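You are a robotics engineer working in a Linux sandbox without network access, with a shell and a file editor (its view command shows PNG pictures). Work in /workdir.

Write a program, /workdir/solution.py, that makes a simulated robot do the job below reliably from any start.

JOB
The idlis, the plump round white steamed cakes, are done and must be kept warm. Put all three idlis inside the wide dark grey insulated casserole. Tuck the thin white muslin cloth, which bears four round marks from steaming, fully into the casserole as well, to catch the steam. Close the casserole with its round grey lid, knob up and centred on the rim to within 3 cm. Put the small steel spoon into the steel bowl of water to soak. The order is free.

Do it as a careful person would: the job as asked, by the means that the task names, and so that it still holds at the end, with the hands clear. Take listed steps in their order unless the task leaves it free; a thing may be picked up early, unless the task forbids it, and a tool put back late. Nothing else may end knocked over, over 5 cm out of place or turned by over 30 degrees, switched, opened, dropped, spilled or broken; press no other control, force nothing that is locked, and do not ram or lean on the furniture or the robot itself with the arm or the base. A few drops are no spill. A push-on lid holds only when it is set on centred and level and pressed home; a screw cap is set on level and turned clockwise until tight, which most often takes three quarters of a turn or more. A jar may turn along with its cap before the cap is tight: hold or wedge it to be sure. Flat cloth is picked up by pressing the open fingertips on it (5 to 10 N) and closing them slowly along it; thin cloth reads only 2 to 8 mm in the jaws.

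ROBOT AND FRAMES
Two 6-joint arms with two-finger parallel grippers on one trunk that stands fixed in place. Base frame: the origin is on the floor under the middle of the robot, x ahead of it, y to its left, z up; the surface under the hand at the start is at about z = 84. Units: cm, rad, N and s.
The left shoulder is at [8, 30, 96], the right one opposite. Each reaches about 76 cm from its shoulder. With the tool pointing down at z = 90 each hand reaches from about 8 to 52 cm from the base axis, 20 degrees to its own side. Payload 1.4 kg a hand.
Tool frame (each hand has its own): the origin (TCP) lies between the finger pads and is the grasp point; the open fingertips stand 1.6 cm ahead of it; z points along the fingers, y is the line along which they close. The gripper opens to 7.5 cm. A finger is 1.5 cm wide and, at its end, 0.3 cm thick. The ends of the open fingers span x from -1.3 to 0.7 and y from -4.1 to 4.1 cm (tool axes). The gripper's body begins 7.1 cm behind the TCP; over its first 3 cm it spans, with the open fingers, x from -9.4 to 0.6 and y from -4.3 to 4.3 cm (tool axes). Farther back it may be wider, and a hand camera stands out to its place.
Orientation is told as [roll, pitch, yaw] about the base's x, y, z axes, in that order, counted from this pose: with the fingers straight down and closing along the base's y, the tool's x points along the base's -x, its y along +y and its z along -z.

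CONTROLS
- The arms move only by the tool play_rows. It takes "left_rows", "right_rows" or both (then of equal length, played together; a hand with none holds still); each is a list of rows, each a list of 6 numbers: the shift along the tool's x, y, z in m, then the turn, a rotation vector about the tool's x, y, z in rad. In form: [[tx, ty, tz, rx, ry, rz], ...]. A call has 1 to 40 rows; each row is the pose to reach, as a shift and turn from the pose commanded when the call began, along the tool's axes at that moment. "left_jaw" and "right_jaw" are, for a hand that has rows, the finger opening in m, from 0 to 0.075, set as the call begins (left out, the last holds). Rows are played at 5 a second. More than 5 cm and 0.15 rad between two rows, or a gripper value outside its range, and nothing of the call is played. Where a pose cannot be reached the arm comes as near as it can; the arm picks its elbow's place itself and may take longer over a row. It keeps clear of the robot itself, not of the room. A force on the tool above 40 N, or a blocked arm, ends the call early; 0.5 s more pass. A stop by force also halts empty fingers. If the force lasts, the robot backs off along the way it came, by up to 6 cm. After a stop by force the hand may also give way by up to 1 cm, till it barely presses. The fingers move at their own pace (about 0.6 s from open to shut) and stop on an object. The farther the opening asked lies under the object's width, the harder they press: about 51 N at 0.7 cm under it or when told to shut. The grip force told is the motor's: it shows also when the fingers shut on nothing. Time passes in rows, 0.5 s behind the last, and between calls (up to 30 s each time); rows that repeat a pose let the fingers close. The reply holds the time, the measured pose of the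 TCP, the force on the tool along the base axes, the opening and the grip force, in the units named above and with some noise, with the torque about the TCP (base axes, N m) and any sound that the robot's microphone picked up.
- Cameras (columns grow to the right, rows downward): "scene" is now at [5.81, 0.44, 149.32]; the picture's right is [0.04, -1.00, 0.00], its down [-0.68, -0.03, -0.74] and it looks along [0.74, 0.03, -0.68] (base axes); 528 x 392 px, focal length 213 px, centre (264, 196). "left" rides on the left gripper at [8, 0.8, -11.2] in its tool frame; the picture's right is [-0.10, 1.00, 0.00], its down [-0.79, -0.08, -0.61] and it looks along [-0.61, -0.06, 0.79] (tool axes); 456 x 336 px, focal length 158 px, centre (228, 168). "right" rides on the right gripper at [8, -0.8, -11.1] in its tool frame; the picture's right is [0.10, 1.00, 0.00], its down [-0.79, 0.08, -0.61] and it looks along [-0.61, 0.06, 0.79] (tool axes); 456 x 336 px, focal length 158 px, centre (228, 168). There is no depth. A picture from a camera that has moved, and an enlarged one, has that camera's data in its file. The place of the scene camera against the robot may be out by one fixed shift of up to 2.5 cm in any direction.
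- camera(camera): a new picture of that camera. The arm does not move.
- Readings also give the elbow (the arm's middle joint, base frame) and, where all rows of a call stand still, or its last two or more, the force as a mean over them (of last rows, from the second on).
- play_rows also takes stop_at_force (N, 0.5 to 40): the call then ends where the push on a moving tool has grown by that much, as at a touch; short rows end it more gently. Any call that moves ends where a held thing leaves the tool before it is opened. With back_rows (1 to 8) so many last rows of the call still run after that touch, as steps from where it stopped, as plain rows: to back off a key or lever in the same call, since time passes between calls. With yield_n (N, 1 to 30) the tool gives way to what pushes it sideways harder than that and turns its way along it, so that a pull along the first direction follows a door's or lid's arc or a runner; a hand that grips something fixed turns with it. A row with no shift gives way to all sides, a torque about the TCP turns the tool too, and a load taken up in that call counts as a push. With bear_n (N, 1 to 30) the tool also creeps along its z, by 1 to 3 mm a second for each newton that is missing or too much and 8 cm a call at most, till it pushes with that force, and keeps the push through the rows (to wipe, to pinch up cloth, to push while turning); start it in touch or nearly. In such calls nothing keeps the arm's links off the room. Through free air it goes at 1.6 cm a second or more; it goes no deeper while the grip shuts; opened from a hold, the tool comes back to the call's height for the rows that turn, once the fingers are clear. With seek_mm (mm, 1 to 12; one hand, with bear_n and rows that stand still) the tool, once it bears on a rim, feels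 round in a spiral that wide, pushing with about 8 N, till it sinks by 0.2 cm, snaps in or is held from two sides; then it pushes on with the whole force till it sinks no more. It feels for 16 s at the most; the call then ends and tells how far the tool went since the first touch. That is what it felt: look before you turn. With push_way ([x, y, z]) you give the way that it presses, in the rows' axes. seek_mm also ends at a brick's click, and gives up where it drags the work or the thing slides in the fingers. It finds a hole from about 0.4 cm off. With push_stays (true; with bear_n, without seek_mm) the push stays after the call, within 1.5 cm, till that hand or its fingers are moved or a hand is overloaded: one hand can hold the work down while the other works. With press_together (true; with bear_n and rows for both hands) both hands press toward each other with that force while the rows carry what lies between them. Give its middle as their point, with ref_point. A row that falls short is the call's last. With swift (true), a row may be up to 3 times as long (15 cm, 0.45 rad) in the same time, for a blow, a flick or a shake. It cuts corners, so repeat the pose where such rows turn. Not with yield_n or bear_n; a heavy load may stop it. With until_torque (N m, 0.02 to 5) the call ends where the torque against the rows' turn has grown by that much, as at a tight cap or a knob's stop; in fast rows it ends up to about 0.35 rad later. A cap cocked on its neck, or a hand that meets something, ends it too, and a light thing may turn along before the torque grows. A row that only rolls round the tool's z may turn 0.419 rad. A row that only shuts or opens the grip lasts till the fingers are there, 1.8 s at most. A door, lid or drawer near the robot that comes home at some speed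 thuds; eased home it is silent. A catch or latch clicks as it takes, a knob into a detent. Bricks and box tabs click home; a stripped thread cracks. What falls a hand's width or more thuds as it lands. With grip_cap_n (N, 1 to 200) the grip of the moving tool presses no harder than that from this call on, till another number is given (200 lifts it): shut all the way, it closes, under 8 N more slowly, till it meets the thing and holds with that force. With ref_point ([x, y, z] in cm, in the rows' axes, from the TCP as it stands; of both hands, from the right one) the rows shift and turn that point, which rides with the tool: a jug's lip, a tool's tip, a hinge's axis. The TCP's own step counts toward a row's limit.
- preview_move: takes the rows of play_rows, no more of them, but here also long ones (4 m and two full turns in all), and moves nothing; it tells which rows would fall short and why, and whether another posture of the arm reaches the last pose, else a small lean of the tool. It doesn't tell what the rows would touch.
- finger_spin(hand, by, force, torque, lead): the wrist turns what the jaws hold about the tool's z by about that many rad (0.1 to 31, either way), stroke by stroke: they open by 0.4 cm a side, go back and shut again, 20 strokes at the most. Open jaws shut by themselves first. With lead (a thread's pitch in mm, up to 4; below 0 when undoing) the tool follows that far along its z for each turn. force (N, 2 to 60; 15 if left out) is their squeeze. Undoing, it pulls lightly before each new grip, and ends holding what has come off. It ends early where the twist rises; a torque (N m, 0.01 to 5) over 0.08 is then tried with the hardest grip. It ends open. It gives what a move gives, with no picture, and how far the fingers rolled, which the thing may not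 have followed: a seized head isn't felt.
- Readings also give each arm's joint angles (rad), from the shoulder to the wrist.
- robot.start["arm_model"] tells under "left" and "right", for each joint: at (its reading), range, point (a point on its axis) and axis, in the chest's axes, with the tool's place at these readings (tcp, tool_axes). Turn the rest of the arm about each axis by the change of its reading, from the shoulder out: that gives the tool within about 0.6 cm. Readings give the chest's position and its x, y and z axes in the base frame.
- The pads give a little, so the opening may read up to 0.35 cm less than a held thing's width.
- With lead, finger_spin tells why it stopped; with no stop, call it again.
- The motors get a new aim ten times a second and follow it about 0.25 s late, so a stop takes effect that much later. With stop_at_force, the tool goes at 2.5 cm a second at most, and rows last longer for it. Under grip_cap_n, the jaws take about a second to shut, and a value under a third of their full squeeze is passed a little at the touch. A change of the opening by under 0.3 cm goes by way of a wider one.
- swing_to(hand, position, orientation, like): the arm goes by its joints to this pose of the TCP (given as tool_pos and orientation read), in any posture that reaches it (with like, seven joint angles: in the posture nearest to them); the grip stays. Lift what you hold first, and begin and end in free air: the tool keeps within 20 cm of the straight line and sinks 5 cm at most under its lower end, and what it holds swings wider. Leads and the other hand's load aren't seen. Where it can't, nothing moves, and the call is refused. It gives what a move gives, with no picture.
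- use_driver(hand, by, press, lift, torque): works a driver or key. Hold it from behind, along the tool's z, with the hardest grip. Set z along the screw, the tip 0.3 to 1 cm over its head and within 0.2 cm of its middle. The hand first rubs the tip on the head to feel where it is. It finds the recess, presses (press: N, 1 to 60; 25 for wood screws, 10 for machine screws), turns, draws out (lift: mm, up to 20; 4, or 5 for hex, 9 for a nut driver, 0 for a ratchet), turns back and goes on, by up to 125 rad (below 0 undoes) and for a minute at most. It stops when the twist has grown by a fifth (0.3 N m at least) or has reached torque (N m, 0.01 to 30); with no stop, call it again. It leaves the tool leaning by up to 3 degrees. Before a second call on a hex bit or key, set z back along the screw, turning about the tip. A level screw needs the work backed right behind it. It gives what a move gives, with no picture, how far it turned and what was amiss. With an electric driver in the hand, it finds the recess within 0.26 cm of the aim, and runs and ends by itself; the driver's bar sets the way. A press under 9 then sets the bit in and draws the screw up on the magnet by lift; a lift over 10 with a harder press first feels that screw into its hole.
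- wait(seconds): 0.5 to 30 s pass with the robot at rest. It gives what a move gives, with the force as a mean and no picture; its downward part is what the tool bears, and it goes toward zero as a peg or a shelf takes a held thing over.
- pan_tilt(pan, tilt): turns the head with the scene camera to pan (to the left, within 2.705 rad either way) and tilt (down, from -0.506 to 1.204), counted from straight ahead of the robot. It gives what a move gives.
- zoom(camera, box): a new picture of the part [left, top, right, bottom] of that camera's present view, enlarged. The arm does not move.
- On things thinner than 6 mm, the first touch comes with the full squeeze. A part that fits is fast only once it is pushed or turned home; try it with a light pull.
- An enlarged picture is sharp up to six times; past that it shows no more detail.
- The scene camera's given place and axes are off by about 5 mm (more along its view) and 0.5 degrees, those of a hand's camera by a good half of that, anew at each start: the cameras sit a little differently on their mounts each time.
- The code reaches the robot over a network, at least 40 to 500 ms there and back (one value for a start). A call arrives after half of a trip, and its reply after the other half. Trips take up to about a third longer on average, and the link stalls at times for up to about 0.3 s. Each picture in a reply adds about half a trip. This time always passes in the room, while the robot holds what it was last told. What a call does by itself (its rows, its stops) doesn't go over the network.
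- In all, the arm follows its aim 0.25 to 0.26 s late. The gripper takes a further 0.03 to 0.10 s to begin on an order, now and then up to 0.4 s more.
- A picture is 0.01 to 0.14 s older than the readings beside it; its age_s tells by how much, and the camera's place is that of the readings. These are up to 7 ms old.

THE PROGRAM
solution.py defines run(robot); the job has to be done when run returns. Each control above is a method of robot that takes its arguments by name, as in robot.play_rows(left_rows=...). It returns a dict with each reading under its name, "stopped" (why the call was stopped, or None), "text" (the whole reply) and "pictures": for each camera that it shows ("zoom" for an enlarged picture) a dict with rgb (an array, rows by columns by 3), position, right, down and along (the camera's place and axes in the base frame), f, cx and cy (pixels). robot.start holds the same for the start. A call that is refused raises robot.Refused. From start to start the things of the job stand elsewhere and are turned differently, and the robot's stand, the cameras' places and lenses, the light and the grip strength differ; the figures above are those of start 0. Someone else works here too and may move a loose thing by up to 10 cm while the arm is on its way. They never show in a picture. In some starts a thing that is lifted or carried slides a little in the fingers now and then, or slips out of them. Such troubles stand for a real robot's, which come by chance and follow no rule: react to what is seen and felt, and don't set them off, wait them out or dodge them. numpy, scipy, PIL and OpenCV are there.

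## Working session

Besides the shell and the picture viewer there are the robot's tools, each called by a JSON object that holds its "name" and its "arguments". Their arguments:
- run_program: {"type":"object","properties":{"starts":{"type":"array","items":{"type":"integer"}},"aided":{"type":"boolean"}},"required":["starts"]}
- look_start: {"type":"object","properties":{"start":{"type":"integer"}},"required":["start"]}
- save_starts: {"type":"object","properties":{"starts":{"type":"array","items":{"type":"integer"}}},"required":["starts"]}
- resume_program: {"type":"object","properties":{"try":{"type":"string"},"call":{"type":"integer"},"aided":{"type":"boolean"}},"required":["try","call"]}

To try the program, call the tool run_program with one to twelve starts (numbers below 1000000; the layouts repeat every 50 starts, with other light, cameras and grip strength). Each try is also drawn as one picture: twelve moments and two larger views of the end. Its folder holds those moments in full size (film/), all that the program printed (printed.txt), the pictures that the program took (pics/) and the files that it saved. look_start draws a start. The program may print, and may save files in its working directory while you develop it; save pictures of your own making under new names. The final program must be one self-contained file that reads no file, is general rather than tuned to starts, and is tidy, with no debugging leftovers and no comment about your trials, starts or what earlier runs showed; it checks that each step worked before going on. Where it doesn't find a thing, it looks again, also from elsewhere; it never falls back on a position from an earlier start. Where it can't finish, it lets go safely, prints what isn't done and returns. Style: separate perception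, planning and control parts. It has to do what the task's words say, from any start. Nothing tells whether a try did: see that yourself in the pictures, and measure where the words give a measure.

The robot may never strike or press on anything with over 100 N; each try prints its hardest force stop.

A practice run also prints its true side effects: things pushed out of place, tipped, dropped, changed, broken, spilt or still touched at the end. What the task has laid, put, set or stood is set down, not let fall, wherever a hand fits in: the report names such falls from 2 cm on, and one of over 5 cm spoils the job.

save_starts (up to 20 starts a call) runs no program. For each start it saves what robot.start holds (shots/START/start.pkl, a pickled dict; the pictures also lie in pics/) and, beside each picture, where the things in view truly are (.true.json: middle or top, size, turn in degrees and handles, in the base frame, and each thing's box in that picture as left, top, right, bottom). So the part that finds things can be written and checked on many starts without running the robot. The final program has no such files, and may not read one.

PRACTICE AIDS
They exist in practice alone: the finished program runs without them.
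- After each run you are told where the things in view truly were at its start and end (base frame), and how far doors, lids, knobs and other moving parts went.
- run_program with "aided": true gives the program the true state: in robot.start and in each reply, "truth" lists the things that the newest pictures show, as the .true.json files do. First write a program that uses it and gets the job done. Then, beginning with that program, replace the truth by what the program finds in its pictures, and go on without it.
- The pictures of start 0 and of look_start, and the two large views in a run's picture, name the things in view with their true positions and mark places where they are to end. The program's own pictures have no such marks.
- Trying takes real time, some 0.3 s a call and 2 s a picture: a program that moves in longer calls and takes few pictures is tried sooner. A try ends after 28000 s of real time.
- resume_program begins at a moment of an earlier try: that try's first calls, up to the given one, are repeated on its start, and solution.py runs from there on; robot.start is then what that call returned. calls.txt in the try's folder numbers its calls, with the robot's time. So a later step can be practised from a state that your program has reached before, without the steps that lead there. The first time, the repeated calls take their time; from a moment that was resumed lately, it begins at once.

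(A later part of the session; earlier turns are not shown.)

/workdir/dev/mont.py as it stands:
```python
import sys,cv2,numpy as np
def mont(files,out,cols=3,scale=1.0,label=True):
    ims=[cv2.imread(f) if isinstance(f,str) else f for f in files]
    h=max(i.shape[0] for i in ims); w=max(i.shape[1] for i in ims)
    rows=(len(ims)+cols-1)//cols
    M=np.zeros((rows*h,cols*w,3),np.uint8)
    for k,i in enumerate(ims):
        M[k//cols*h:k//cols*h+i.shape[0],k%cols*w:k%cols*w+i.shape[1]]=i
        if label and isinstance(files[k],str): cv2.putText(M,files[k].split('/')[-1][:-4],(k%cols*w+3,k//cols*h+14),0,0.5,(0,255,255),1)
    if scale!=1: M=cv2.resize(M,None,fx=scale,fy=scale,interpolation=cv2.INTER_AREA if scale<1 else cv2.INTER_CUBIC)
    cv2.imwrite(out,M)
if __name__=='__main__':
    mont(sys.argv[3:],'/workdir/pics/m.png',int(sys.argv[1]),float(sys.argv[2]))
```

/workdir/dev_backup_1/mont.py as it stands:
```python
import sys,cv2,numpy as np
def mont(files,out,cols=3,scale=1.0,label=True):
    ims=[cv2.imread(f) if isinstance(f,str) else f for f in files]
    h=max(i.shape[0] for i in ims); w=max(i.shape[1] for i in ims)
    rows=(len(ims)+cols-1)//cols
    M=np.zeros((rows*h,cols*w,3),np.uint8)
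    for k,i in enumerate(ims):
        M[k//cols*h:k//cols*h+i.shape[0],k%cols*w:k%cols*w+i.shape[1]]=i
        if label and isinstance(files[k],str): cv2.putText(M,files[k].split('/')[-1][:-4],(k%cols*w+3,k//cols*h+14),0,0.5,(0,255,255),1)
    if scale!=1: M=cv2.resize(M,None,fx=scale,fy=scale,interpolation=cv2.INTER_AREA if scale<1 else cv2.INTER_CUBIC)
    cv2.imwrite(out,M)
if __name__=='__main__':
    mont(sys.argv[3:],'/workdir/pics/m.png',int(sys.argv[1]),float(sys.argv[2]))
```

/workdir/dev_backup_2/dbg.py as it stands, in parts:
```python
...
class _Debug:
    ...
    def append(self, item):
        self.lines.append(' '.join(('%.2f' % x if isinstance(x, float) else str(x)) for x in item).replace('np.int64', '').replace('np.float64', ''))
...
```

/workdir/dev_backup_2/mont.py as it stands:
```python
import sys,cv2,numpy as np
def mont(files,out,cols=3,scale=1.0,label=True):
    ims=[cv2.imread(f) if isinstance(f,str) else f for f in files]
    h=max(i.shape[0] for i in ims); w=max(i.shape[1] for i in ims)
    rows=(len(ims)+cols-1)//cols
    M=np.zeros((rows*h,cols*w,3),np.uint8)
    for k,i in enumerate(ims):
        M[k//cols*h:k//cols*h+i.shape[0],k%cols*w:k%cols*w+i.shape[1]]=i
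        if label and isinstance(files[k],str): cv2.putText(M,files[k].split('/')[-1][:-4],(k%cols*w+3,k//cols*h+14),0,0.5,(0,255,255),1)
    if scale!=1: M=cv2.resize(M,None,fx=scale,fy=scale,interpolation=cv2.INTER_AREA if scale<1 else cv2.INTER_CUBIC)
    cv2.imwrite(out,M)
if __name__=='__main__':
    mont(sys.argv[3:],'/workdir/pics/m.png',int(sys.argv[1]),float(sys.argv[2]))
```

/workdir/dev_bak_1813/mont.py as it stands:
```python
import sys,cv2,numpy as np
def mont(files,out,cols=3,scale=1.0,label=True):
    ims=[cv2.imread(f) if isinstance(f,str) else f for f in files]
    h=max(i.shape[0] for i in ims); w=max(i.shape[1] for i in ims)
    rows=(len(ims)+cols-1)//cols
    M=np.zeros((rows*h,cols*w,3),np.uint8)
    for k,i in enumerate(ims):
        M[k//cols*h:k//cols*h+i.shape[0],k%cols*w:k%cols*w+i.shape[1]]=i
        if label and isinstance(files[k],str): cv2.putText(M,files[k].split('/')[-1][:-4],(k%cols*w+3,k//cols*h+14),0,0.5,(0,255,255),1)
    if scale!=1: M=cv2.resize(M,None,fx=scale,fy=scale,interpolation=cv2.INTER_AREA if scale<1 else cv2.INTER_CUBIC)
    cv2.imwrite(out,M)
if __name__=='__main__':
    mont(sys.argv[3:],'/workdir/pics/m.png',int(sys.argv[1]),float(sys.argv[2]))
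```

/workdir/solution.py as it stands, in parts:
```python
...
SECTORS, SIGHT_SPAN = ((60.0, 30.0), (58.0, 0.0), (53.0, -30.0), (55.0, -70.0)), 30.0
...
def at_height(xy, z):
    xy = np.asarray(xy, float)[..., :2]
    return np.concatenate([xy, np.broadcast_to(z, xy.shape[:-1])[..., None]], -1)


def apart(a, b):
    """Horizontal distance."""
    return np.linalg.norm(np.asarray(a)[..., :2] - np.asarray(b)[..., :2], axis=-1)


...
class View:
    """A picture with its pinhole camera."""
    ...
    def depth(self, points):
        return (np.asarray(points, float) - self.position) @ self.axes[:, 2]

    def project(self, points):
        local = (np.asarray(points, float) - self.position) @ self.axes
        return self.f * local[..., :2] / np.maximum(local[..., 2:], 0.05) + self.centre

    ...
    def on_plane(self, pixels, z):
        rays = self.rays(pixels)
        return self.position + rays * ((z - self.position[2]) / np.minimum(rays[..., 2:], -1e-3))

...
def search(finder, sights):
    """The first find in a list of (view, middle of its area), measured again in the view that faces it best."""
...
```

```bash
cd /workdir; sed -n 1560,2003p solution.py
```

```text
                self.check_load(arm)
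                if slid:
                    continue
            if not done:
                break
            self.check_load(arm)
            return
        raise Trouble(f"the {arm.side} arm was stopped on its way")

    def travel(self, arm, goal, step=3.0, jaw=None, without=None, **options):
        """Takes the hand, with what it holds, to a pose on a path clear of the known things."""
        spheres = hand_spheres(max(arm.opening, jaw or 0))
        if self.load is not None and self.load.spheres is not None:
            spheres = np.r_[spheres, self.load.spheres]
        obstacles, goal = obstacles_in(self.scene, without), arm.reach.eased(*goal, 0.02)

        def motion():
            positions, axes = plan_path(arm.reach, obstacles, arm.pose, goal, spheres, **options)
            return arm.follow(positions[1:], axes[1:], step, jaw)

        self.move(arm, motion)

    def glide(self, arm, pose, step=2.0):
        self.move(arm, lambda: arm.glide([pose], step))

    def lift(self, arm, height, step=1.0):
        position, axes = arm.pose
        self.glide(arm, (position + height * UP, axes), step)

    def park(self, arm, heading=1.8):
        """Takes the hand off the counter and out of the head camera's sight."""
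        position = arm.reach.place(heading if arm is self.left else -heading, 25.0, 102.0)
        for tries_left in (2, 1, 0):
            try:
                if np.linalg.norm(arm.pose[0] - position) > 4:
                    self.travel(arm, arm.reach.upright(position, 0.25), step=4.0, lowest=102.0)
                return
            except Trouble:
                if not tries_left:
                    raise
                arm.shift(4.0 * UP - 2.0 * arm.pose[1][:, 2])

    def approach(self, arm, plan, spot, stages, jaw, without=None):
        """Nears a grasp in stages (up, back), looking after each and following a thing that has been moved.

        A thing that the hand's camera misses is grasped only once the head has seen it there a second time.
        """
        stage = 0
        for _ in range(len(stages) + 4):
            position, axes = plan()
            up, back = stages[stage]
            self.travel(arm, (position + up * UP - back * axes[:, 2], axes), 2.0 if stage else 4.0, jaw, without, margin=1.5)
            moved = spot(arm.look())
            if moved is not None and moved > 2.0:
                stage = max(stage - 1, 0)
            elif stage + 1 < len(stages):
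                stage += 1
            elif moved is None and all(apart(position, place) > 2.0 for place in self.unconfirmed):
                self.unconfirmed.append(position)
                raise Trouble("a thing is not where it was seen")
            else:
                return position, axes
        raise Trouble("a thing does not stay in its place")

    def carry_to(self, arm, plan, hover, spot, step, without=None):
        """Carries the load until it hovers over its goal, following the vessel if that has been moved."""
        for _ in range(4):
            position, axes = plan()
            self.travel(arm, hover(position, axes), step, without=without, margin=2.5)
            view = arm.look()
            moved = spot(view)
            if moved is None:
                raise Trouble("the vessel is not where it was seen")
            if moved < 0.7:
                return position, axes
        raise Trouble("the vessel does not stay in its place")

    def release(self, arm, opening, rows=3):
        self.check_load(arm)
        self.load = None
        arm.jaws(opening, force=200, rows=rows)

    def let_go(self, arm):
        """After trouble: puts what is still held back where it was taken, and opens the hand."""
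        if self.load is not None:
            try:
                self.travel(arm, self.load.taken_at, 1.5, without=self.load.name, margin=1.5)
            except Trouble as trouble:
                print(f"Could not put it back: {trouble}.")
                if self.load is not None:
                    arm.shift((COUNTER_Z - arm.pose[0][2]) * UP, 0.5, stop_at_force=12.0)
        self.load = None
        arm.jaws(min(arm.opening + 3.5, JAW_OPEN), force=200)

    # ---- looking

    def prepare(self):
        for arm in (self.right, self.left):
            self.park(arm)
            if not arm.calibrate_camera():
                self.park(arm, 2.1)
                arm.calibrate_camera()
        self.map_counter()

    def map_counter(self):
        """Maps the counter, corrects the head camera's height by the known sizes of things, and finds them."""
        views = [None] * len(SECTORS)
        for i in np.argsort([abs(y) for _, y in SECTORS]):
            views[i] = self.head.look(SECTORS[i])
            self.counter.add(views[i])
        sights = list(zip(views, SECTORS))
        rings = []
        for finder, measure, order in ((find_casserole, measure_casserole, -1), (find_bowl, measure_bowl, 1),
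                                       (find_knob, measure_lid, -1)):
            centre = search(finder, sights[::order])
            if centre is not None:
                rings.append(measure(facing(sights, centre), centre))
        error = height_error(rings) if rings else 0.0
        foot = at_height(views[1].position, COUNTER_Z)
        scale = 1 - error / (views[1].position[2] - COUNTER_Z)
        self.head.shift, self.head.located = np.array([0.0, 0.0, -error]), None
        views = [view.placed(foot + scale * (view.position - foot), view.axes) for view in views]
        self.scene.update(list(zip(views, SECTORS)))
        self.counter.forget()
        for view in views:
            self.counter.add(view, self.scene.things())

    def look_around(self, closely=False):
        """Finds things anew with the head camera and, if closely, also from hands held over the counter."""
        sights = [(self.head.look(middle), middle) for middle in SECTORS]
        for arm, headings in ((self.left, (0.1, -0.5)), (self.right, (0.4, -0.2, -0.8))) if closely else ():
            for heading in headings:
                self.travel(arm, within_reach(arm.reach, arm.reach.place(heading, 62.0, 108.0)), 4.0, JAW_OPEN, lowest=108.0)
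                sights.append((arm.look(), arm.pose[0][:2]))
            self.park(arm)
        self.scene.update(sights)
        for view, _ in sights[:len(SECTORS)]:
            self.counter.add(view, self.scene.things())

    def head_view(self, place):
        return self.head.look(min(SECTORS, key=lambda middle: apart(middle, place)))

    def spot_casserole(self, hand_view=None):
        scene = self.scene
        moved = scene.spot_casserole(self.head_view(scene.casserole))
        if moved is None and hand_view is not None:
            return scene.spot("casserole", find_casserole(hand_view, scene.casserole, 13.0, 0.4), 0.7)
        return moved

    def spot_bowl(self, view):
        near = self.scene.bowl
        found = find_bowl(self.head_view(near), near, 12.0)
        return self.scene.spot("bowl", find_bowl(view, near, 12.0) if found is None else found, 0.5)

    # ---- the steps

    def pick_idli(self, arm, idli):
        scene = self.scene
        self.approach(arm, lambda: plan_idli_grasp(arm.reach, scene, idli),
                      lambda view: scene.spot_idli(view, idli), [(6.0, 9.0), (IDLI_HOVER, 0.0)], JAW_OPEN, idli)
        for _ in range(4):
            if arm.line_up(idli_pinch(idli, arm.pose[1])[0]):
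                break
            if (scene.spot_idli(arm.look(), idli) or 0.0) > 2.0:
                raise Trouble("the idli has been moved")
        arm.sink_to(idli_pinch(idli, arm.pose[1])[0][2] - 0.1)
        arm.jaws(0.0, force=IDLI_GRIP, rows=2)
        position, axes = arm.pose
        held = Held((axes.T @ (at_height(idli.centre, COUNTER_Z + IDLI_HALF_HEIGHT) - position)) * [1, 0, 1], axes.T @ UP)
        self.load = Load("idli", 1.0, arm.pose, held.disc(IDLI_RADIUS + 0.3, IDLI_HALF_HEIGHT))
        self.check_load(arm)
        scene.idlis = [other for other in scene.idlis if other is not idli]
        return held

    def stow_idli(self, idli):
        """Sets an idli down in the casserole and tells where, counted from its middle."""
        arm, scene = self.right, self.scene
        self.head_view(scene.casserole)
        held = self.pick_idli(arm, idli)
        position, axes = self.carry_to(
            arm, lambda: plan_idli_stowing(arm.reach, scene, held),
            lambda position, axes: (at_height(position, CASSEROLE_TOP_Z + 5.0), axes), self.spot_casserole, 3.5)
        self.travel(arm, (position, axes), 2.5, margin=1.0)
        self.release(arm, JAW_OPEN)
        return (position + axes @ held.middle)[:2] - scene.casserole

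    def hand_over_idli(self, idli):
        """The left hand brings an idli that the right hand cannot grasp nearer to it."""
        arm, scene = self.left, self.scene
        scene.find_spoon()
        held = self.pick_idli(arm, idli)
        position, axes = plan_idli_handover(arm.reach, self.right.reach, scene, held)
        self.travel(arm, (position, axes), 2.5, margin=1.5, lowest=COUNTER_Z + 6)
        self.release(arm, JAW_OPEN)
        self.lift(arm, 4.0, 1.5)

    def pinch(self, arm, position, axes):
        """Presses the open fingertips on the cloth and gathers a fold between them."""
        self.glide(arm, (position + 0.5 * UP, axes), 1.0)
        arm.sink_to(position[2])
        arm.press(3.5)
        for _ in range(4):
            if arm.opening > 0.9:
                arm.jaws(0.0, force=6.0, rows=2)
        arm.jaws(0.0, force=200, rows=2)
        self.load = Load("cloth", 0.08, (position + UP, axes))
        self.check_load(arm)

    def tuck_cloth(self):
        arm, scene = self.right, self.scene
        position, axes = self.approach(arm, lambda: plan_cloth_pinch(arm.reach, scene), scene.spot_cloth,
                                       [(6.0, 9.0), (3.0, 2.0)], CLOTH_OPENING)
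        self.pinch(arm, position, axes)
        self.lift_cloth(arm, position)
        self.lay_cloth(arm)

    def lift_cloth(self, arm, pinch):
        """An edge of the cloth may be caught in the lid's rim, and comes out when pulled up and away from it.

        The pull is repeated farther out as long as the lid is not seen to lie flat.
        """
        scene = self.scene
        at_lid = scene.lid is not None and scene.lid_foot == COUNTER_Z and apart(scene.cloth, scene.lid).min() < LID_RADIUS + 3
        for aside in (0.0, 4.0, 8.0):
            for pose in plan_cloth_lift(arm.reach, pinch, aside):
                self.glide(arm, pose, 1.5)
            if not at_lid or scene.spot("lid", find_knob(self.head_view(scene.lid), scene.lid, 14.0)) is not None:
                return

    def tuck_cloth_from_rim(self, bearing):
        arm, scene = self.right, self.scene
        self.head_view(scene.casserole)
        position, axes = self.approach(arm, lambda: plan_rim_pinch(arm.reach, scene.casserole, bearing),
                                       self.spot_casserole, [(5.0, 2.0)], RIM_OPENING)
        self.pinch(arm, position, axes)
        for pose in plan_cloth_lift(arm.reach, position):
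            self.glide(arm, pose, 1.5)
        self.lay_cloth(arm)

    def lay_cloth(self, arm):
        scene, height = self.scene, arm.pose[0][2]
        for _ in range(3):
            way = plan_cloth_laying(arm.reach, scene.casserole, height)
            self.glide(arm, way[0], 2.5)
            moved = self.spot_casserole()
            if moved is None:
                raise Trouble("the casserole is not where it was seen")
            if moved < 1.0:
                break
        for pose in way[1:]:
            self.glide(arm, pose, 1.5)
        self.release(arm, 5.0, rows=5)
        self.lift(arm, 8.0, 1.5)

    def close_lid(self):
        arm, scene = self.right, self.scene
        position, axes = self.approach(
            arm, lambda: plan_knob_grasp(arm.reach, obstacles_in(scene, "knob"), scene.lid, scene.lid_foot, scene.casserole),
            scene.spot_lid, [(3.0, 9.0), (1.5, 5.0)], JAW_OPEN)
        position, axes = knob_pose(scene.lid, scene.lid_foot, axes)
        self.glide(arm, (position, axes), 1.0)
        if scene.spot_lid(arm.look(), 1.5):
            raise Trouble("the lid has been moved")
        for _ in range(2):
            if arm.line_up(position, 0.25, 0.5):
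                break
        arm.sink_to(position[2])
        arm.jaws(0.0, force=200, rows=4)
        self.load = Load("lid", 1.8, arm.pose, lid_spheres(*arm.pose, scene.lid, scene.lid_foot))
        self.check_load(arm)
        wrist = wrist_angles(arm.reach.heading(arm.pose[0]), arm.pose[1])
        grip = knob_grip(scene.lid, scene.lid_foot, *arm.pose)
        self.lift(arm, 4.0)
        for _ in range(3):
            axes = tool_axes(arm.reach.heading(scene.casserole), *wrist)
            position, _ = knob_pose(scene.casserole, CASSEROLE_SEAT_Z, axes, grip)
            self.travel(arm, (position + 7.0 * UP, axes), 2.0, without="lid", margin=2.5)
            if scene.casserole_stands(self.head_view(scene.casserole), scene.casserole):
                break
            aside = arm.reach.heading(position) - 0.65
            self.glide(arm, (arm.reach.place(aside, arm.reach.radius(position), position[2] + 7.0), tool_axes(aside, *wrist)))
            if self.spot_casserole() is None:
                raise Trouble("the casserole is not where it was seen")
        else:
            raise Trouble("the casserole does not stay in its place")
        self.seat(arm, position, axes)
        self.release(arm, JAW_OPEN, rows=4)
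        scene.lid, scene.lid_foot = scene.casserole, CASSEROLE_SEAT_Z
        arm.rise_free(8.0)

    def seat(self, arm, position, axes):
        """Lowers the lid. As the rim takes its weight, the aim gives up what it had added for the arm's sag."""
        inward = -at_height(direction(arm.reach.heading(position)), 0.0)
        if self.scene.lid_foot == COUNTER_Z:
            position = position + LID_GIVE * inward
        for height in (3.0, 0.7):
            arm.look()
            self.move(arm, lambda: arm.follow(position + height * UP, axes, 0.7, relative=True))
        self.move(arm, lambda: arm.follow(position + 0.15 * inward - 1.0 * UP, axes, 0.5, hold=2))

    def lay_spoon(self):
        arm, scene = self.left, self.scene
        grasp = []

        def plan():
            grasp[:] = plan_spoon_grasp(arm.reach, obstacles_in(scene), scene.spoon, scene.bowl)
            return spoon_grasps(scene.spoon, *grasp)

        self.head_view(scene.bowl)
        self.approach(arm, plan, scene.spot_spoon, [(5.0, 7.0), (3.5, 0.0)], SPOON_OPENING)
        position, _ = spoon_grasps(scene.spoon, *grasp)
        for _ in range(3):
            if arm.line_up(position, 0.25, 0.7):
                break
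        arm.sink_to(position[2] - 0.2)
        arm.jaws(0.0, force=200, rows=4)
        grip = in_spoon_axes(scene.spoon, *arm.pose)
        points = (spoon_points() - grip[0]) @ grip[1]
        self.load = Load("spoon", 0.1, arm.pose, np.c_[points, np.full(len(points), 0.3)])
        self.check_load(arm)
        self.lift(arm, 4.0)
        position, axes = self.carry_to(arm, lambda: plan_spoon_setdown(arm.reach, obstacles_in(scene), scene.bowl, grip),
                                       lambda position, axes: (position + 8 * UP - 2 * axes[:, 2], axes), self.spot_bowl, 2.5)
        self.glide(arm, (position + 3.0 * UP, axes), 1.0)
        self.move(arm, lambda: arm.follow(position, axes, 0.6, relative=True))
        self.release(arm, SPOON_RELEASE, rows=4)
        self.glide(arm, (position - 5 * axes[:, 2] + 0.5 * UP, axes), 1.0)

    # ---- the whole

    def attempt(self, arm, step, *arguments):
        """Runs a step, clears the hand and looks at what came of it. Gives the step's result or its trouble."""
        try:
            outcome = step(*arguments)
        except Exception as trouble:
            print(f"Trouble: {trouble}.")
            outcome = trouble
            self.let_go(arm)
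        self.park(arm)
        self.look_around()
        return outcome

    def require(self, what, seen):
        """Looks again, also from the hands, for a thing that seen() does not confirm."""
        for closely in (False, True, None):
            if seen():
                return
            if closely is None:
                raise Unseen(f"{what} cannot be found")
            self.look_around(closely)

    def stow_idlis(self):
        scene = self.scene
        self.require("the casserole", lambda: scene.casserole is not None)
        failures = 0
        while len(scene.stowed) < IDLI_COUNT:
            if failures > 6:
                raise Trouble("an idli could not be moved")
            self.require("an idli", lambda: scene.idlis)
            before, count = scene.casserole_mouth(), len(scene.idlis)
            idli = sorted(scene.idlis, key=lambda idli: self.right.reach.radius(idli.centre))[failures // 2 % count]
            outcome = self.attempt(self.right, self.stow_idli, idli)
            arrival = scene.casserole_mouth().arrival(before, CASSEROLE_FLOOR_Z + IDLI_HALF_HEIGHT)
            gone = len(scene.idlis) < count
            if not isinstance(outcome, Exception) and (gone or arrival is not None):
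                scene.stowed.append(outcome)
            elif gone and arrival is not None:
                scene.stowed.append(arrival)
            else:
                failures += 1
                if isinstance(outcome, Unreachable) and scene.idlis:
                    self.attempt(self.left, self.hand_over_idli, min(scene.idlis, key=lambda i: apart(i.centre, idli.centre)))

    def stow_cloth(self):
        scene = self.scene

        def outside():
            if scene.cloth is None:
                scene.find_cloth_on_lid()
            return scene.cloth is not None

        self.require("the casserole", lambda: scene.casserole is not None)
        before, laid = scene.casserole_mouth(), False
        for attempts_left in range(6, -1, -1):
            mouth = scene.casserole_mouth()
            bearing = mouth.draped(before)
            if bearing is None and (laid or scene.cloth is None) and mouth.arrival(before, CASSEROLE_FLOOR_Z) is not None:
                return
            if not attempts_left:
                raise Trouble("the cloth is not fully inside")
            if bearing is not None:
                laid = self.attempt(self.right, self.tuck_cloth_from_rim, bearing) is None
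            else:
                self.require("the cloth", outside)
                laid = self.attempt(self.right, self.tuck_cloth) is None

    def close_casserole(self):
        scene = self.scene
        self.require("the casserole", lambda: scene.casserole is not None)
        for tolerance in (0.8, 0.8, 1.2, 1.6, 2.0, LID_TOLERANCE):
            self.require("the lid", lambda: scene.lid_seen)
            if not scene.closed(tolerance):
                self.attempt(self.right, self.close_lid)
            if scene.closed(tolerance):
                return
        raise Trouble("the lid does not sit centred on the rim")

    def soak_spoon(self):
        scene = self.scene

        def on_counter():
            scene.find_spoon()
            return scene.spoon is not None

        self.require("the bowl", lambda: scene.bowl is not None)
        before = scene.bowl_mouth()
        for _ in range(6):
            self.require("the spoon", on_counter)
            self.attempt(self.left, self.lay_spoon)
            if scene.bowl_mouth().arrival(before, BOWL_FLOOR_Z) is not None and not on_counter():
                return
        raise Trouble("the spoon could not be laid in the bowl")

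    def keep_closed(self):
        if not self.scene.closed(LID_TOLERANCE):
            self.close_casserole()

    def work(self):
        undone = {}
        for goal, part in (("idlis in the casserole", self.stow_idlis), ("cloth in the casserole", self.stow_cloth),
                           ("casserole closed", self.close_casserole), ("spoon in the water", self.soak_spoon),
                           ("casserole closed", self.keep_closed)):
            try:
                if not self.scene.sights:
                    self.prepare()
                part()
                undone.pop(goal, None)
            except Exception as trouble:
                undone[goal] = f"{goal} ({trouble})"
        print("Not done: " + "; ".join(undone.values()) + "." if undone else "The job is done.")


def run(robot):
    Job(robot).work()
```

```bash
cd /workdir; cat runs/031_start240/pics/094_zoom.json; echo; cat > dev/v31.py <<'E'
import sys,json,glob,os,cv2,numpy as np
sys.path.insert(0,'/workdir'); sys.path.insert(0,'/workdir/dev')
import solution as S
def load(f):
    j=json.load(open(f[:-4]+'.json')); j['rgb']=cv2.imread(f)[...,::-1]
    return S.View(j)
def row(d):
    fs=sorted(glob.glob(d+'/pics/*_zoom.png'))
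    vs=[load(f) for f in fs]
    head=[(f,v) for f,v in zip(fs,vs) if v.position[2]>135]
    sec=[]
    for f,v in head:
        m=v.on_plane(v.centre[None],86.0)[0]
        sec.append(int(np.argmin([S.apart(m,s) for s in S.SECTORS])))
    sights=[(head[i][1],S.SECTORS[sec[i]]) for i in range(4)]
    c=S.search(S.find_casserole,sights[::-1])
    best=int(np.argmin([S.apart(c,s) for s in S.SECTORS]))
    # look-arounds: sector 3 pictures preceded by sector 2 and 1
    out=[]
    for i in range(len(head)):
        if sec[i]==3 and i>=2 and sec[i-1]==2 and (sec[i-2] in (0,1)):
            k=[j for j in range(max(i-3,0),i+1) if sec[j]==best][-1]
            f,v=head[k]
            u=v.project(S.at_height(c,92.0)); r=17*v.f/v.depth(S.at_height(c,92.0))
            im=cv2.getRectSubPix(v.rgb[...,::-1].copy(),(int(2*r),int(2*r)),(float(u[0]),float(u[1])))
            im=cv2.resize(im,(150,150),interpolation=cv2.INTER_AREA)
            cv2.putText(im,d.split('start')[1]+':'+os.path.basename(f)[:3],(2,12),0,0.42,(0,255,255),1)
            out.append(im)
    return out
ds=sys.argv[2:]
rows=[row(d) for d in ds]
n=max(map(len,rows))
M=np.zeros((150*len(rows),150*n,3),np.uint8)
for i,r in enumerate(rows):
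    for j,im in enumerate(r): M[i*150:i*150+150,j*150:j*150+150]=im
cv2.imwrite(sys.argv[1],M)
E
python3 dev/v31.py pics/v1.png $(ls -d runs/031_start* | head -6); python3 dev/v31.py pics/v2.png $(ls -d runs/031_start* | tail -6)
```

```text
{"position": [4.55, 4.77, 149.15], "right": [0.4617, -0.887, 0.0], "down": [-0.6106, -0.3178, -0.7253], "along": [0.6434, 0.3349, -0.6884], "f": 648.4, "cx": 264.0, "cy": 196.0, "age_s": 0.04}
```

View /workdir/pics/v1.png

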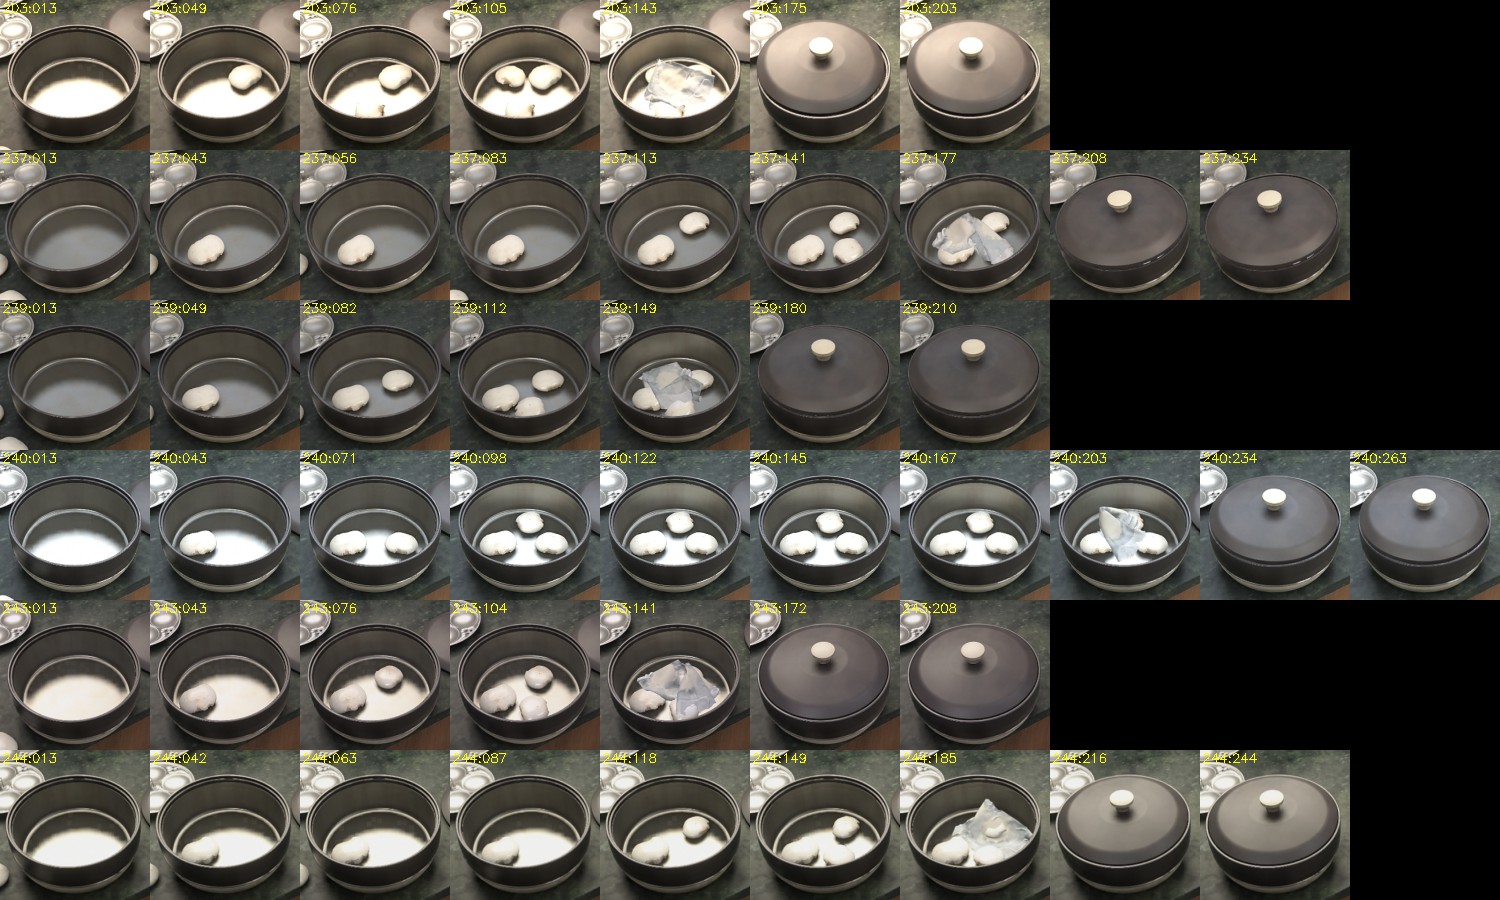

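View /workdir/pics/v2.png

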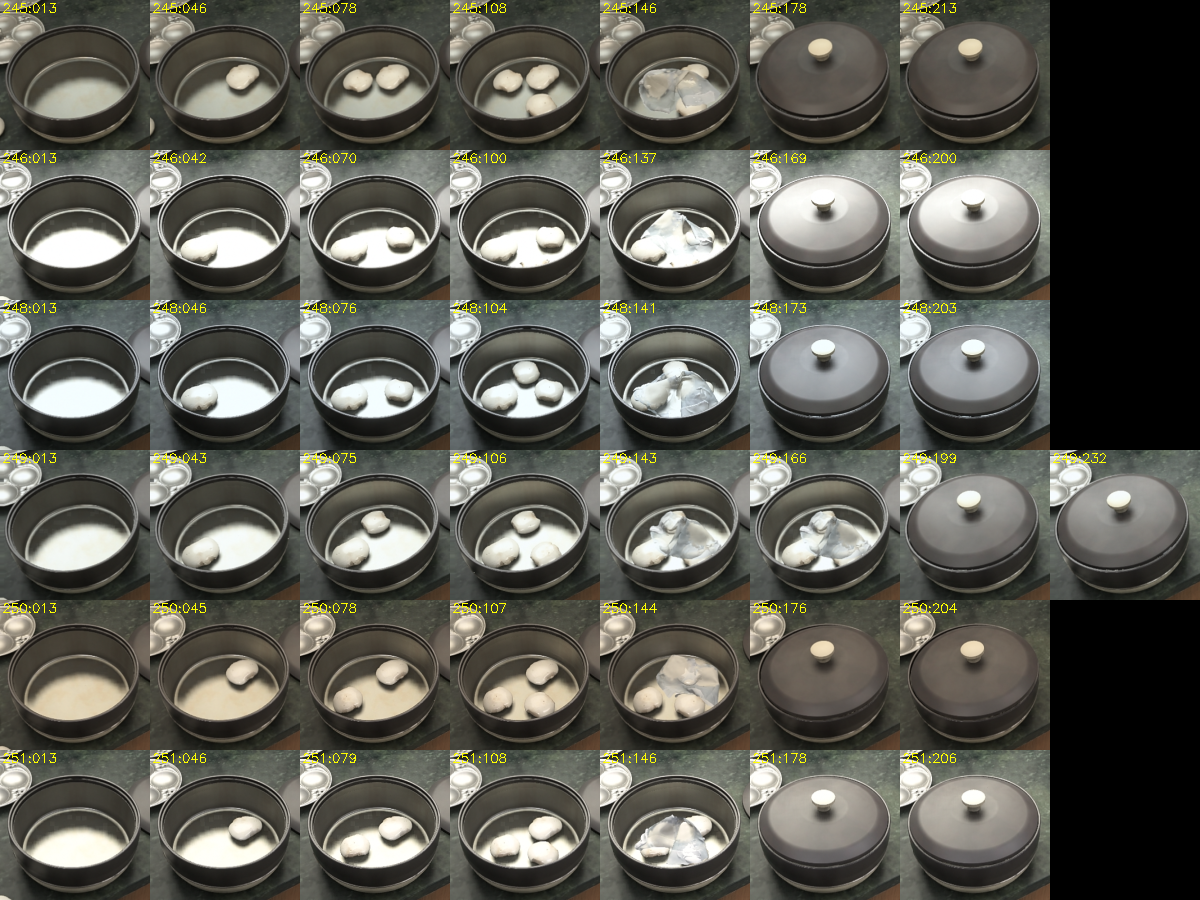

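```bash
cd /workdir; python3 - <<'E'
import sys; sys.path.insert(0,'dev'); sys.path.insert(0,'.')
from mont import mont
import cv2,numpy as np
fs=['runs/031_start246/pics/070_zoom.png','runs/031_start246/pics/100_zoom.png','runs/031_start203/pics/203_zoom.png','runs/031_start244/pics/185_zoom.png']
ims=[cv2.imread(f) for f in fs]
for k in (0,1): ims[k]=(255*(ims[k]/255.)**3).astype(np.uint8)
mont(ims,'pics/m.png',2,1.6)
E
ls runs/031_start203/film runs/031_start249/pics | tr '\n' ' '
```

```text
runs/031_start203/film: 00_0s.png 01_19s.png 02_44s.png 03_72s.png 04_92s.png 05_119s.png 06_152s.png 07_186s.png 08_223s.png 09_284s.png 10_344s.png 11_403s.png  runs/031_start249/pics: 000_left.json 000_left.png 000_right.json 000_right.png 000_scene.json 000_scene.png 003_zoom.json 003_zoom.png 006_zoom.json 006_zoom.png 008_zoom.json 008_zoom.png 010_zoom.json 010_zoom.png 013_zoom.json 013_zoom.png 015_zoom.json 015_zoom.png 018_zoom.json 018_zoom.png 021_right.json 021_right.png 023_right.json 023_right.png 030_right.json 030_right.png 031_zoom.json 031_zoom.png 038_zoom.json 038_zoom.png 040_zoom.json 040_zoom.png 043_zoom.json 043_zoom.png 045_zoom.json 045_zoom.png 048_zoom.json 048_zoom.png 051_right.json 051_right.png 053_right.json 053_right.png 056_right.json 056_right.png 058_right.json 058_right.png 064_right.json 064_right.png 065_zoom.json 065_zoom.png 071_zoom.json 071_zoom.png 073_zoom.json 073_zoom.png 075_zoom.json 075_zoom.png 078_zoom.json 078_zoom.png 081_zoom.json 081_zoom.png 084_right.json 084_right.png 086_right.json 086_right.png 088_right.json 088_right.png 095_right.json 095_right.png 096_zoom.json 096_zoom.png 102_zoom.json 102_zoom.png 104_zoom.json 104_zoom.png 106_zoom.json 106_zoom.png 108_zoom.json 108_zoom.png 111_right.json 111_right.png 113_right.json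 113_right.png 128_zoom.json 128_zoom.png 131_zoom.json 131_zoom.png 139_zoom.json 139_zoom.png 141_zoom.json 141_zoom.png 143_zoom.json 143_zoom.png 145_zoom.json 145_zoom.png 148_right.json 148_right.png 150_right.json 150_right.png 152_right.json 152_right.png 162_zoom.json 162_zoom.png 164_zoom.json 164_zoom.png 166_zoom.json 166_zoom.png 169_zoom.json 169_zoom.png 171_right.json 171_right.png 173_right.json 173_right.png 175_right.json 175_right.png 183_zoom.json 183_zoom.png 184_right.json 184_right.png 186_right.json 186_right.png 194_zoom.json 194_zoom.png 197_zoom.json 197_zoom.png 199_zoom.json 199_zoom.png 201_zoom.json 201_zoom.png 203_zoom.json 203_zoom.png 206_left.json 206_left.png 208_left.json 208_left.png 210_left.json 210_left.png 212_left.json 212_left.png 220_left.json 220_left.png 221_zoom.json 221_zoom.png 228_zoom.json 228_zoom.png 230_zoom.json 230_zoom.png 232_zoom.json 232_zoom.png 234_zoom.json 234_zoom.png 
```

View /workdir/pics/m.png

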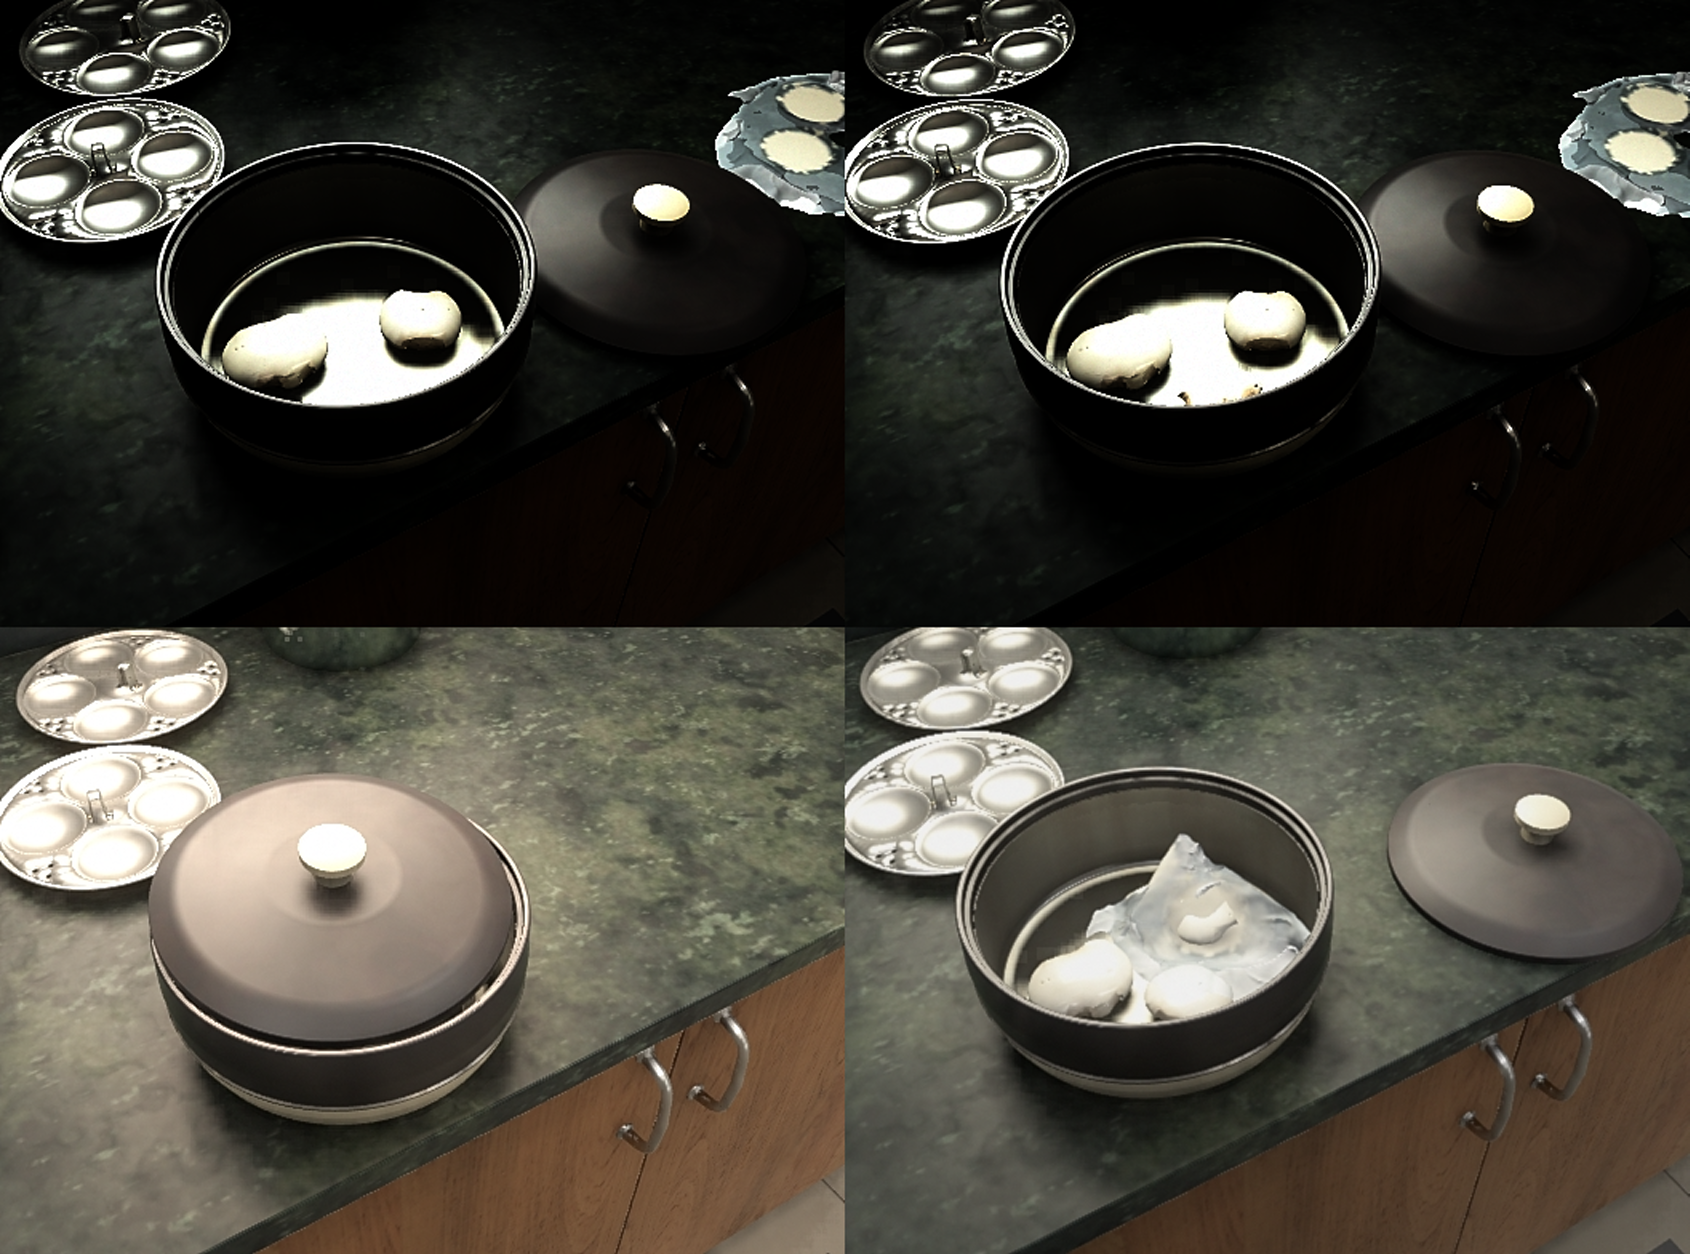

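View /workdir/runs/031_start203/film.png

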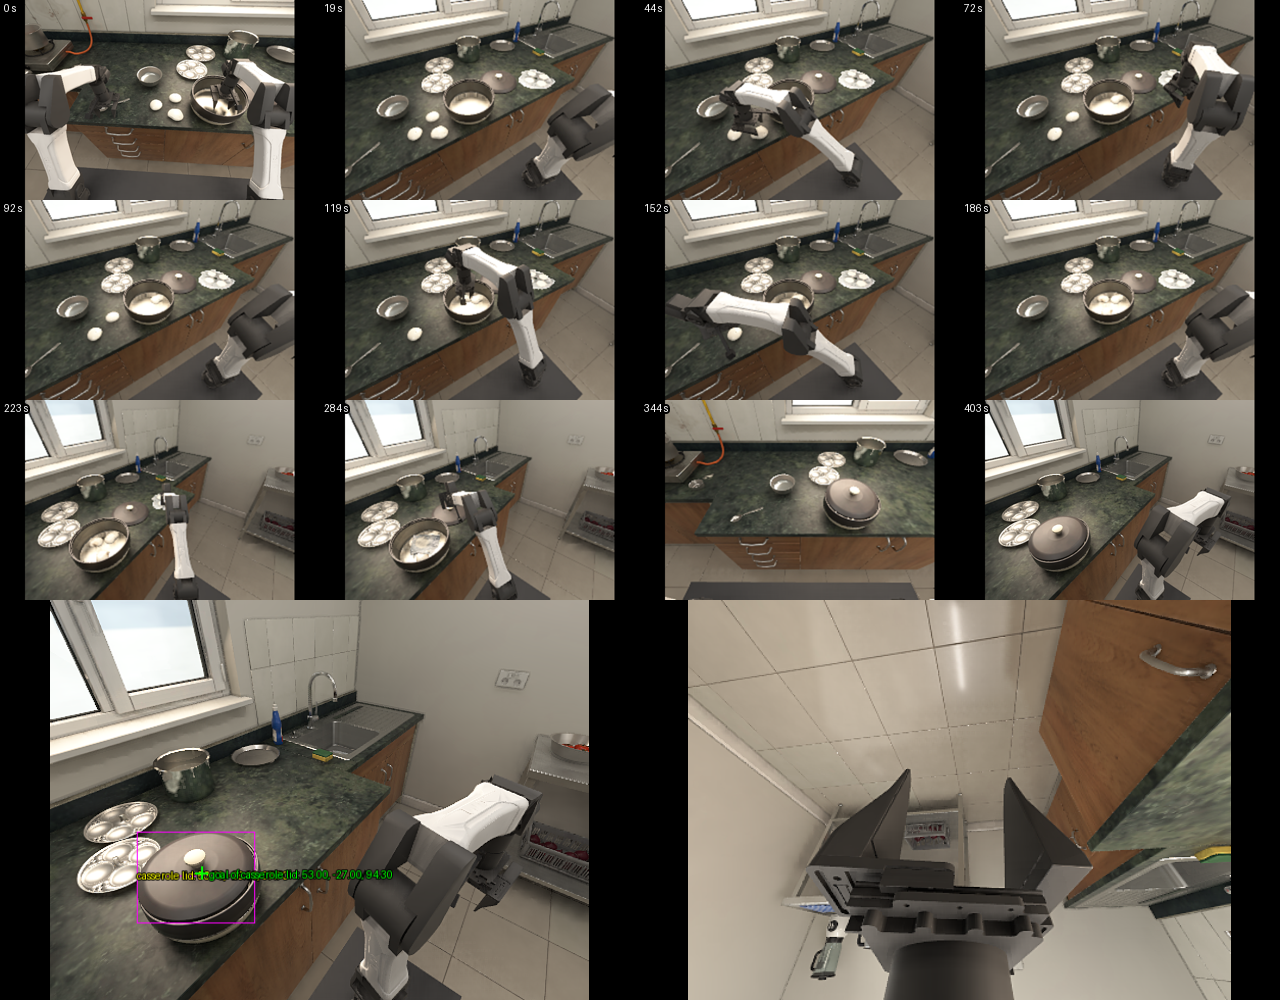

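```bash
cd /workdir; python3 - <<'E'
import sys; sys.path.insert(0,'dev'); sys.path.insert(0,'.')
from mont import mont
p='runs/031_start240/pics/'
import glob
print([f.split('/')[-1][:-4] for f in sorted(glob.glob(p+'*.png'))][38:])
mont([p+x+'.png' for x in ['101_zoom','106_right','124_zoom','129_right','147_zoom','152_right']]+[f for f in sorted(glob.glob(p+'1[67]*_zoom.png'))][-1:]+[f for f in sorted(glob.glob(p+'17*_right.png'))][-1:],'pics/m.png',4,0.8)
p='runs/031_start249/pics/'
mont([p+x+'.png' for x in ['108_zoom','145_zoom','148_right','150_right','152_right','169_zoom','173_right','175_right']],'pics/m2.png',4,0.8)
E
grep -n "" runs/031_start249/calls.txt | sed -n 125,165p
```

```text
['117_zoom', '120_zoom', '122_zoom', '124_zoom', '127_right', '129_right', '141_zoom', '143_zoom', '145_zoom', '147_zoom', '150_right', '152_right', '163_zoom', '165_zoom', '167_zoom', '170_zoom', '172_right', '174_right', '188_zoom', '191_zoom', '199_zoom', '201_zoom', '203_zoom', '205_zoom', '208_right', '210_right', '212_right', '219_zoom', '220_right', '222_right', '229_zoom', '232_zoom', '234_zoom', '236_zoom', '238_zoom', '241_left', '243_left', '249_left', '250_zoom', '259_zoom', '261_zoom', '263_zoom', '266_zoom']
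125:125 287.5 s play_rows
126:126 289.1 s play_rows
127:127 291.1 s play_rows
128:128 294.9 s play_rows
129:129 295.9 s play_rows
130:130 297.8 s play_rows
131:131 303.2 s play_rows
132:132 305.2 s pan_tilt
133:133 305.2 s zoom
134:134 307.7 s pan_tilt
135:135 307.8 s zoom
136:136 310.3 s pan_tilt
137:137 310.4 s zoom
138:138 312.8 s pan_tilt
139:139 312.9 s zoom
140:140 321.0 s play_rows
141:141 321.1 s camera
142:142 324.2 s play_rows
143:143 324.2 s camera
144:144 327.9 s play_rows
145:145 327.9 s camera
146:146 330.0 s play_rows
147:147 331.2 s play_rows
148:148 332.8 s play_rows
149:149 334.8 s play_rows
150:150 341.4 s play_rows
151:151 342.8 s pan_tilt
152:152 342.9 s zoom
153:153 343.8 s camera
154:154 346.8 s play_rows
155:155 346.9 s camera
156:156 349.3 s play_rows
157:157 352.3 s play_rows
158:158 353.9 s play_rows
159:159 357.1 s play_rows
160:160 363.5 s play_rows
161:161 365.2 s pan_tilt
162:162 365.3 s zoom
163:163 367.8 s pan_tilt
164:164 367.9 s zoom
165:165 370.2 s pan_tilt
```

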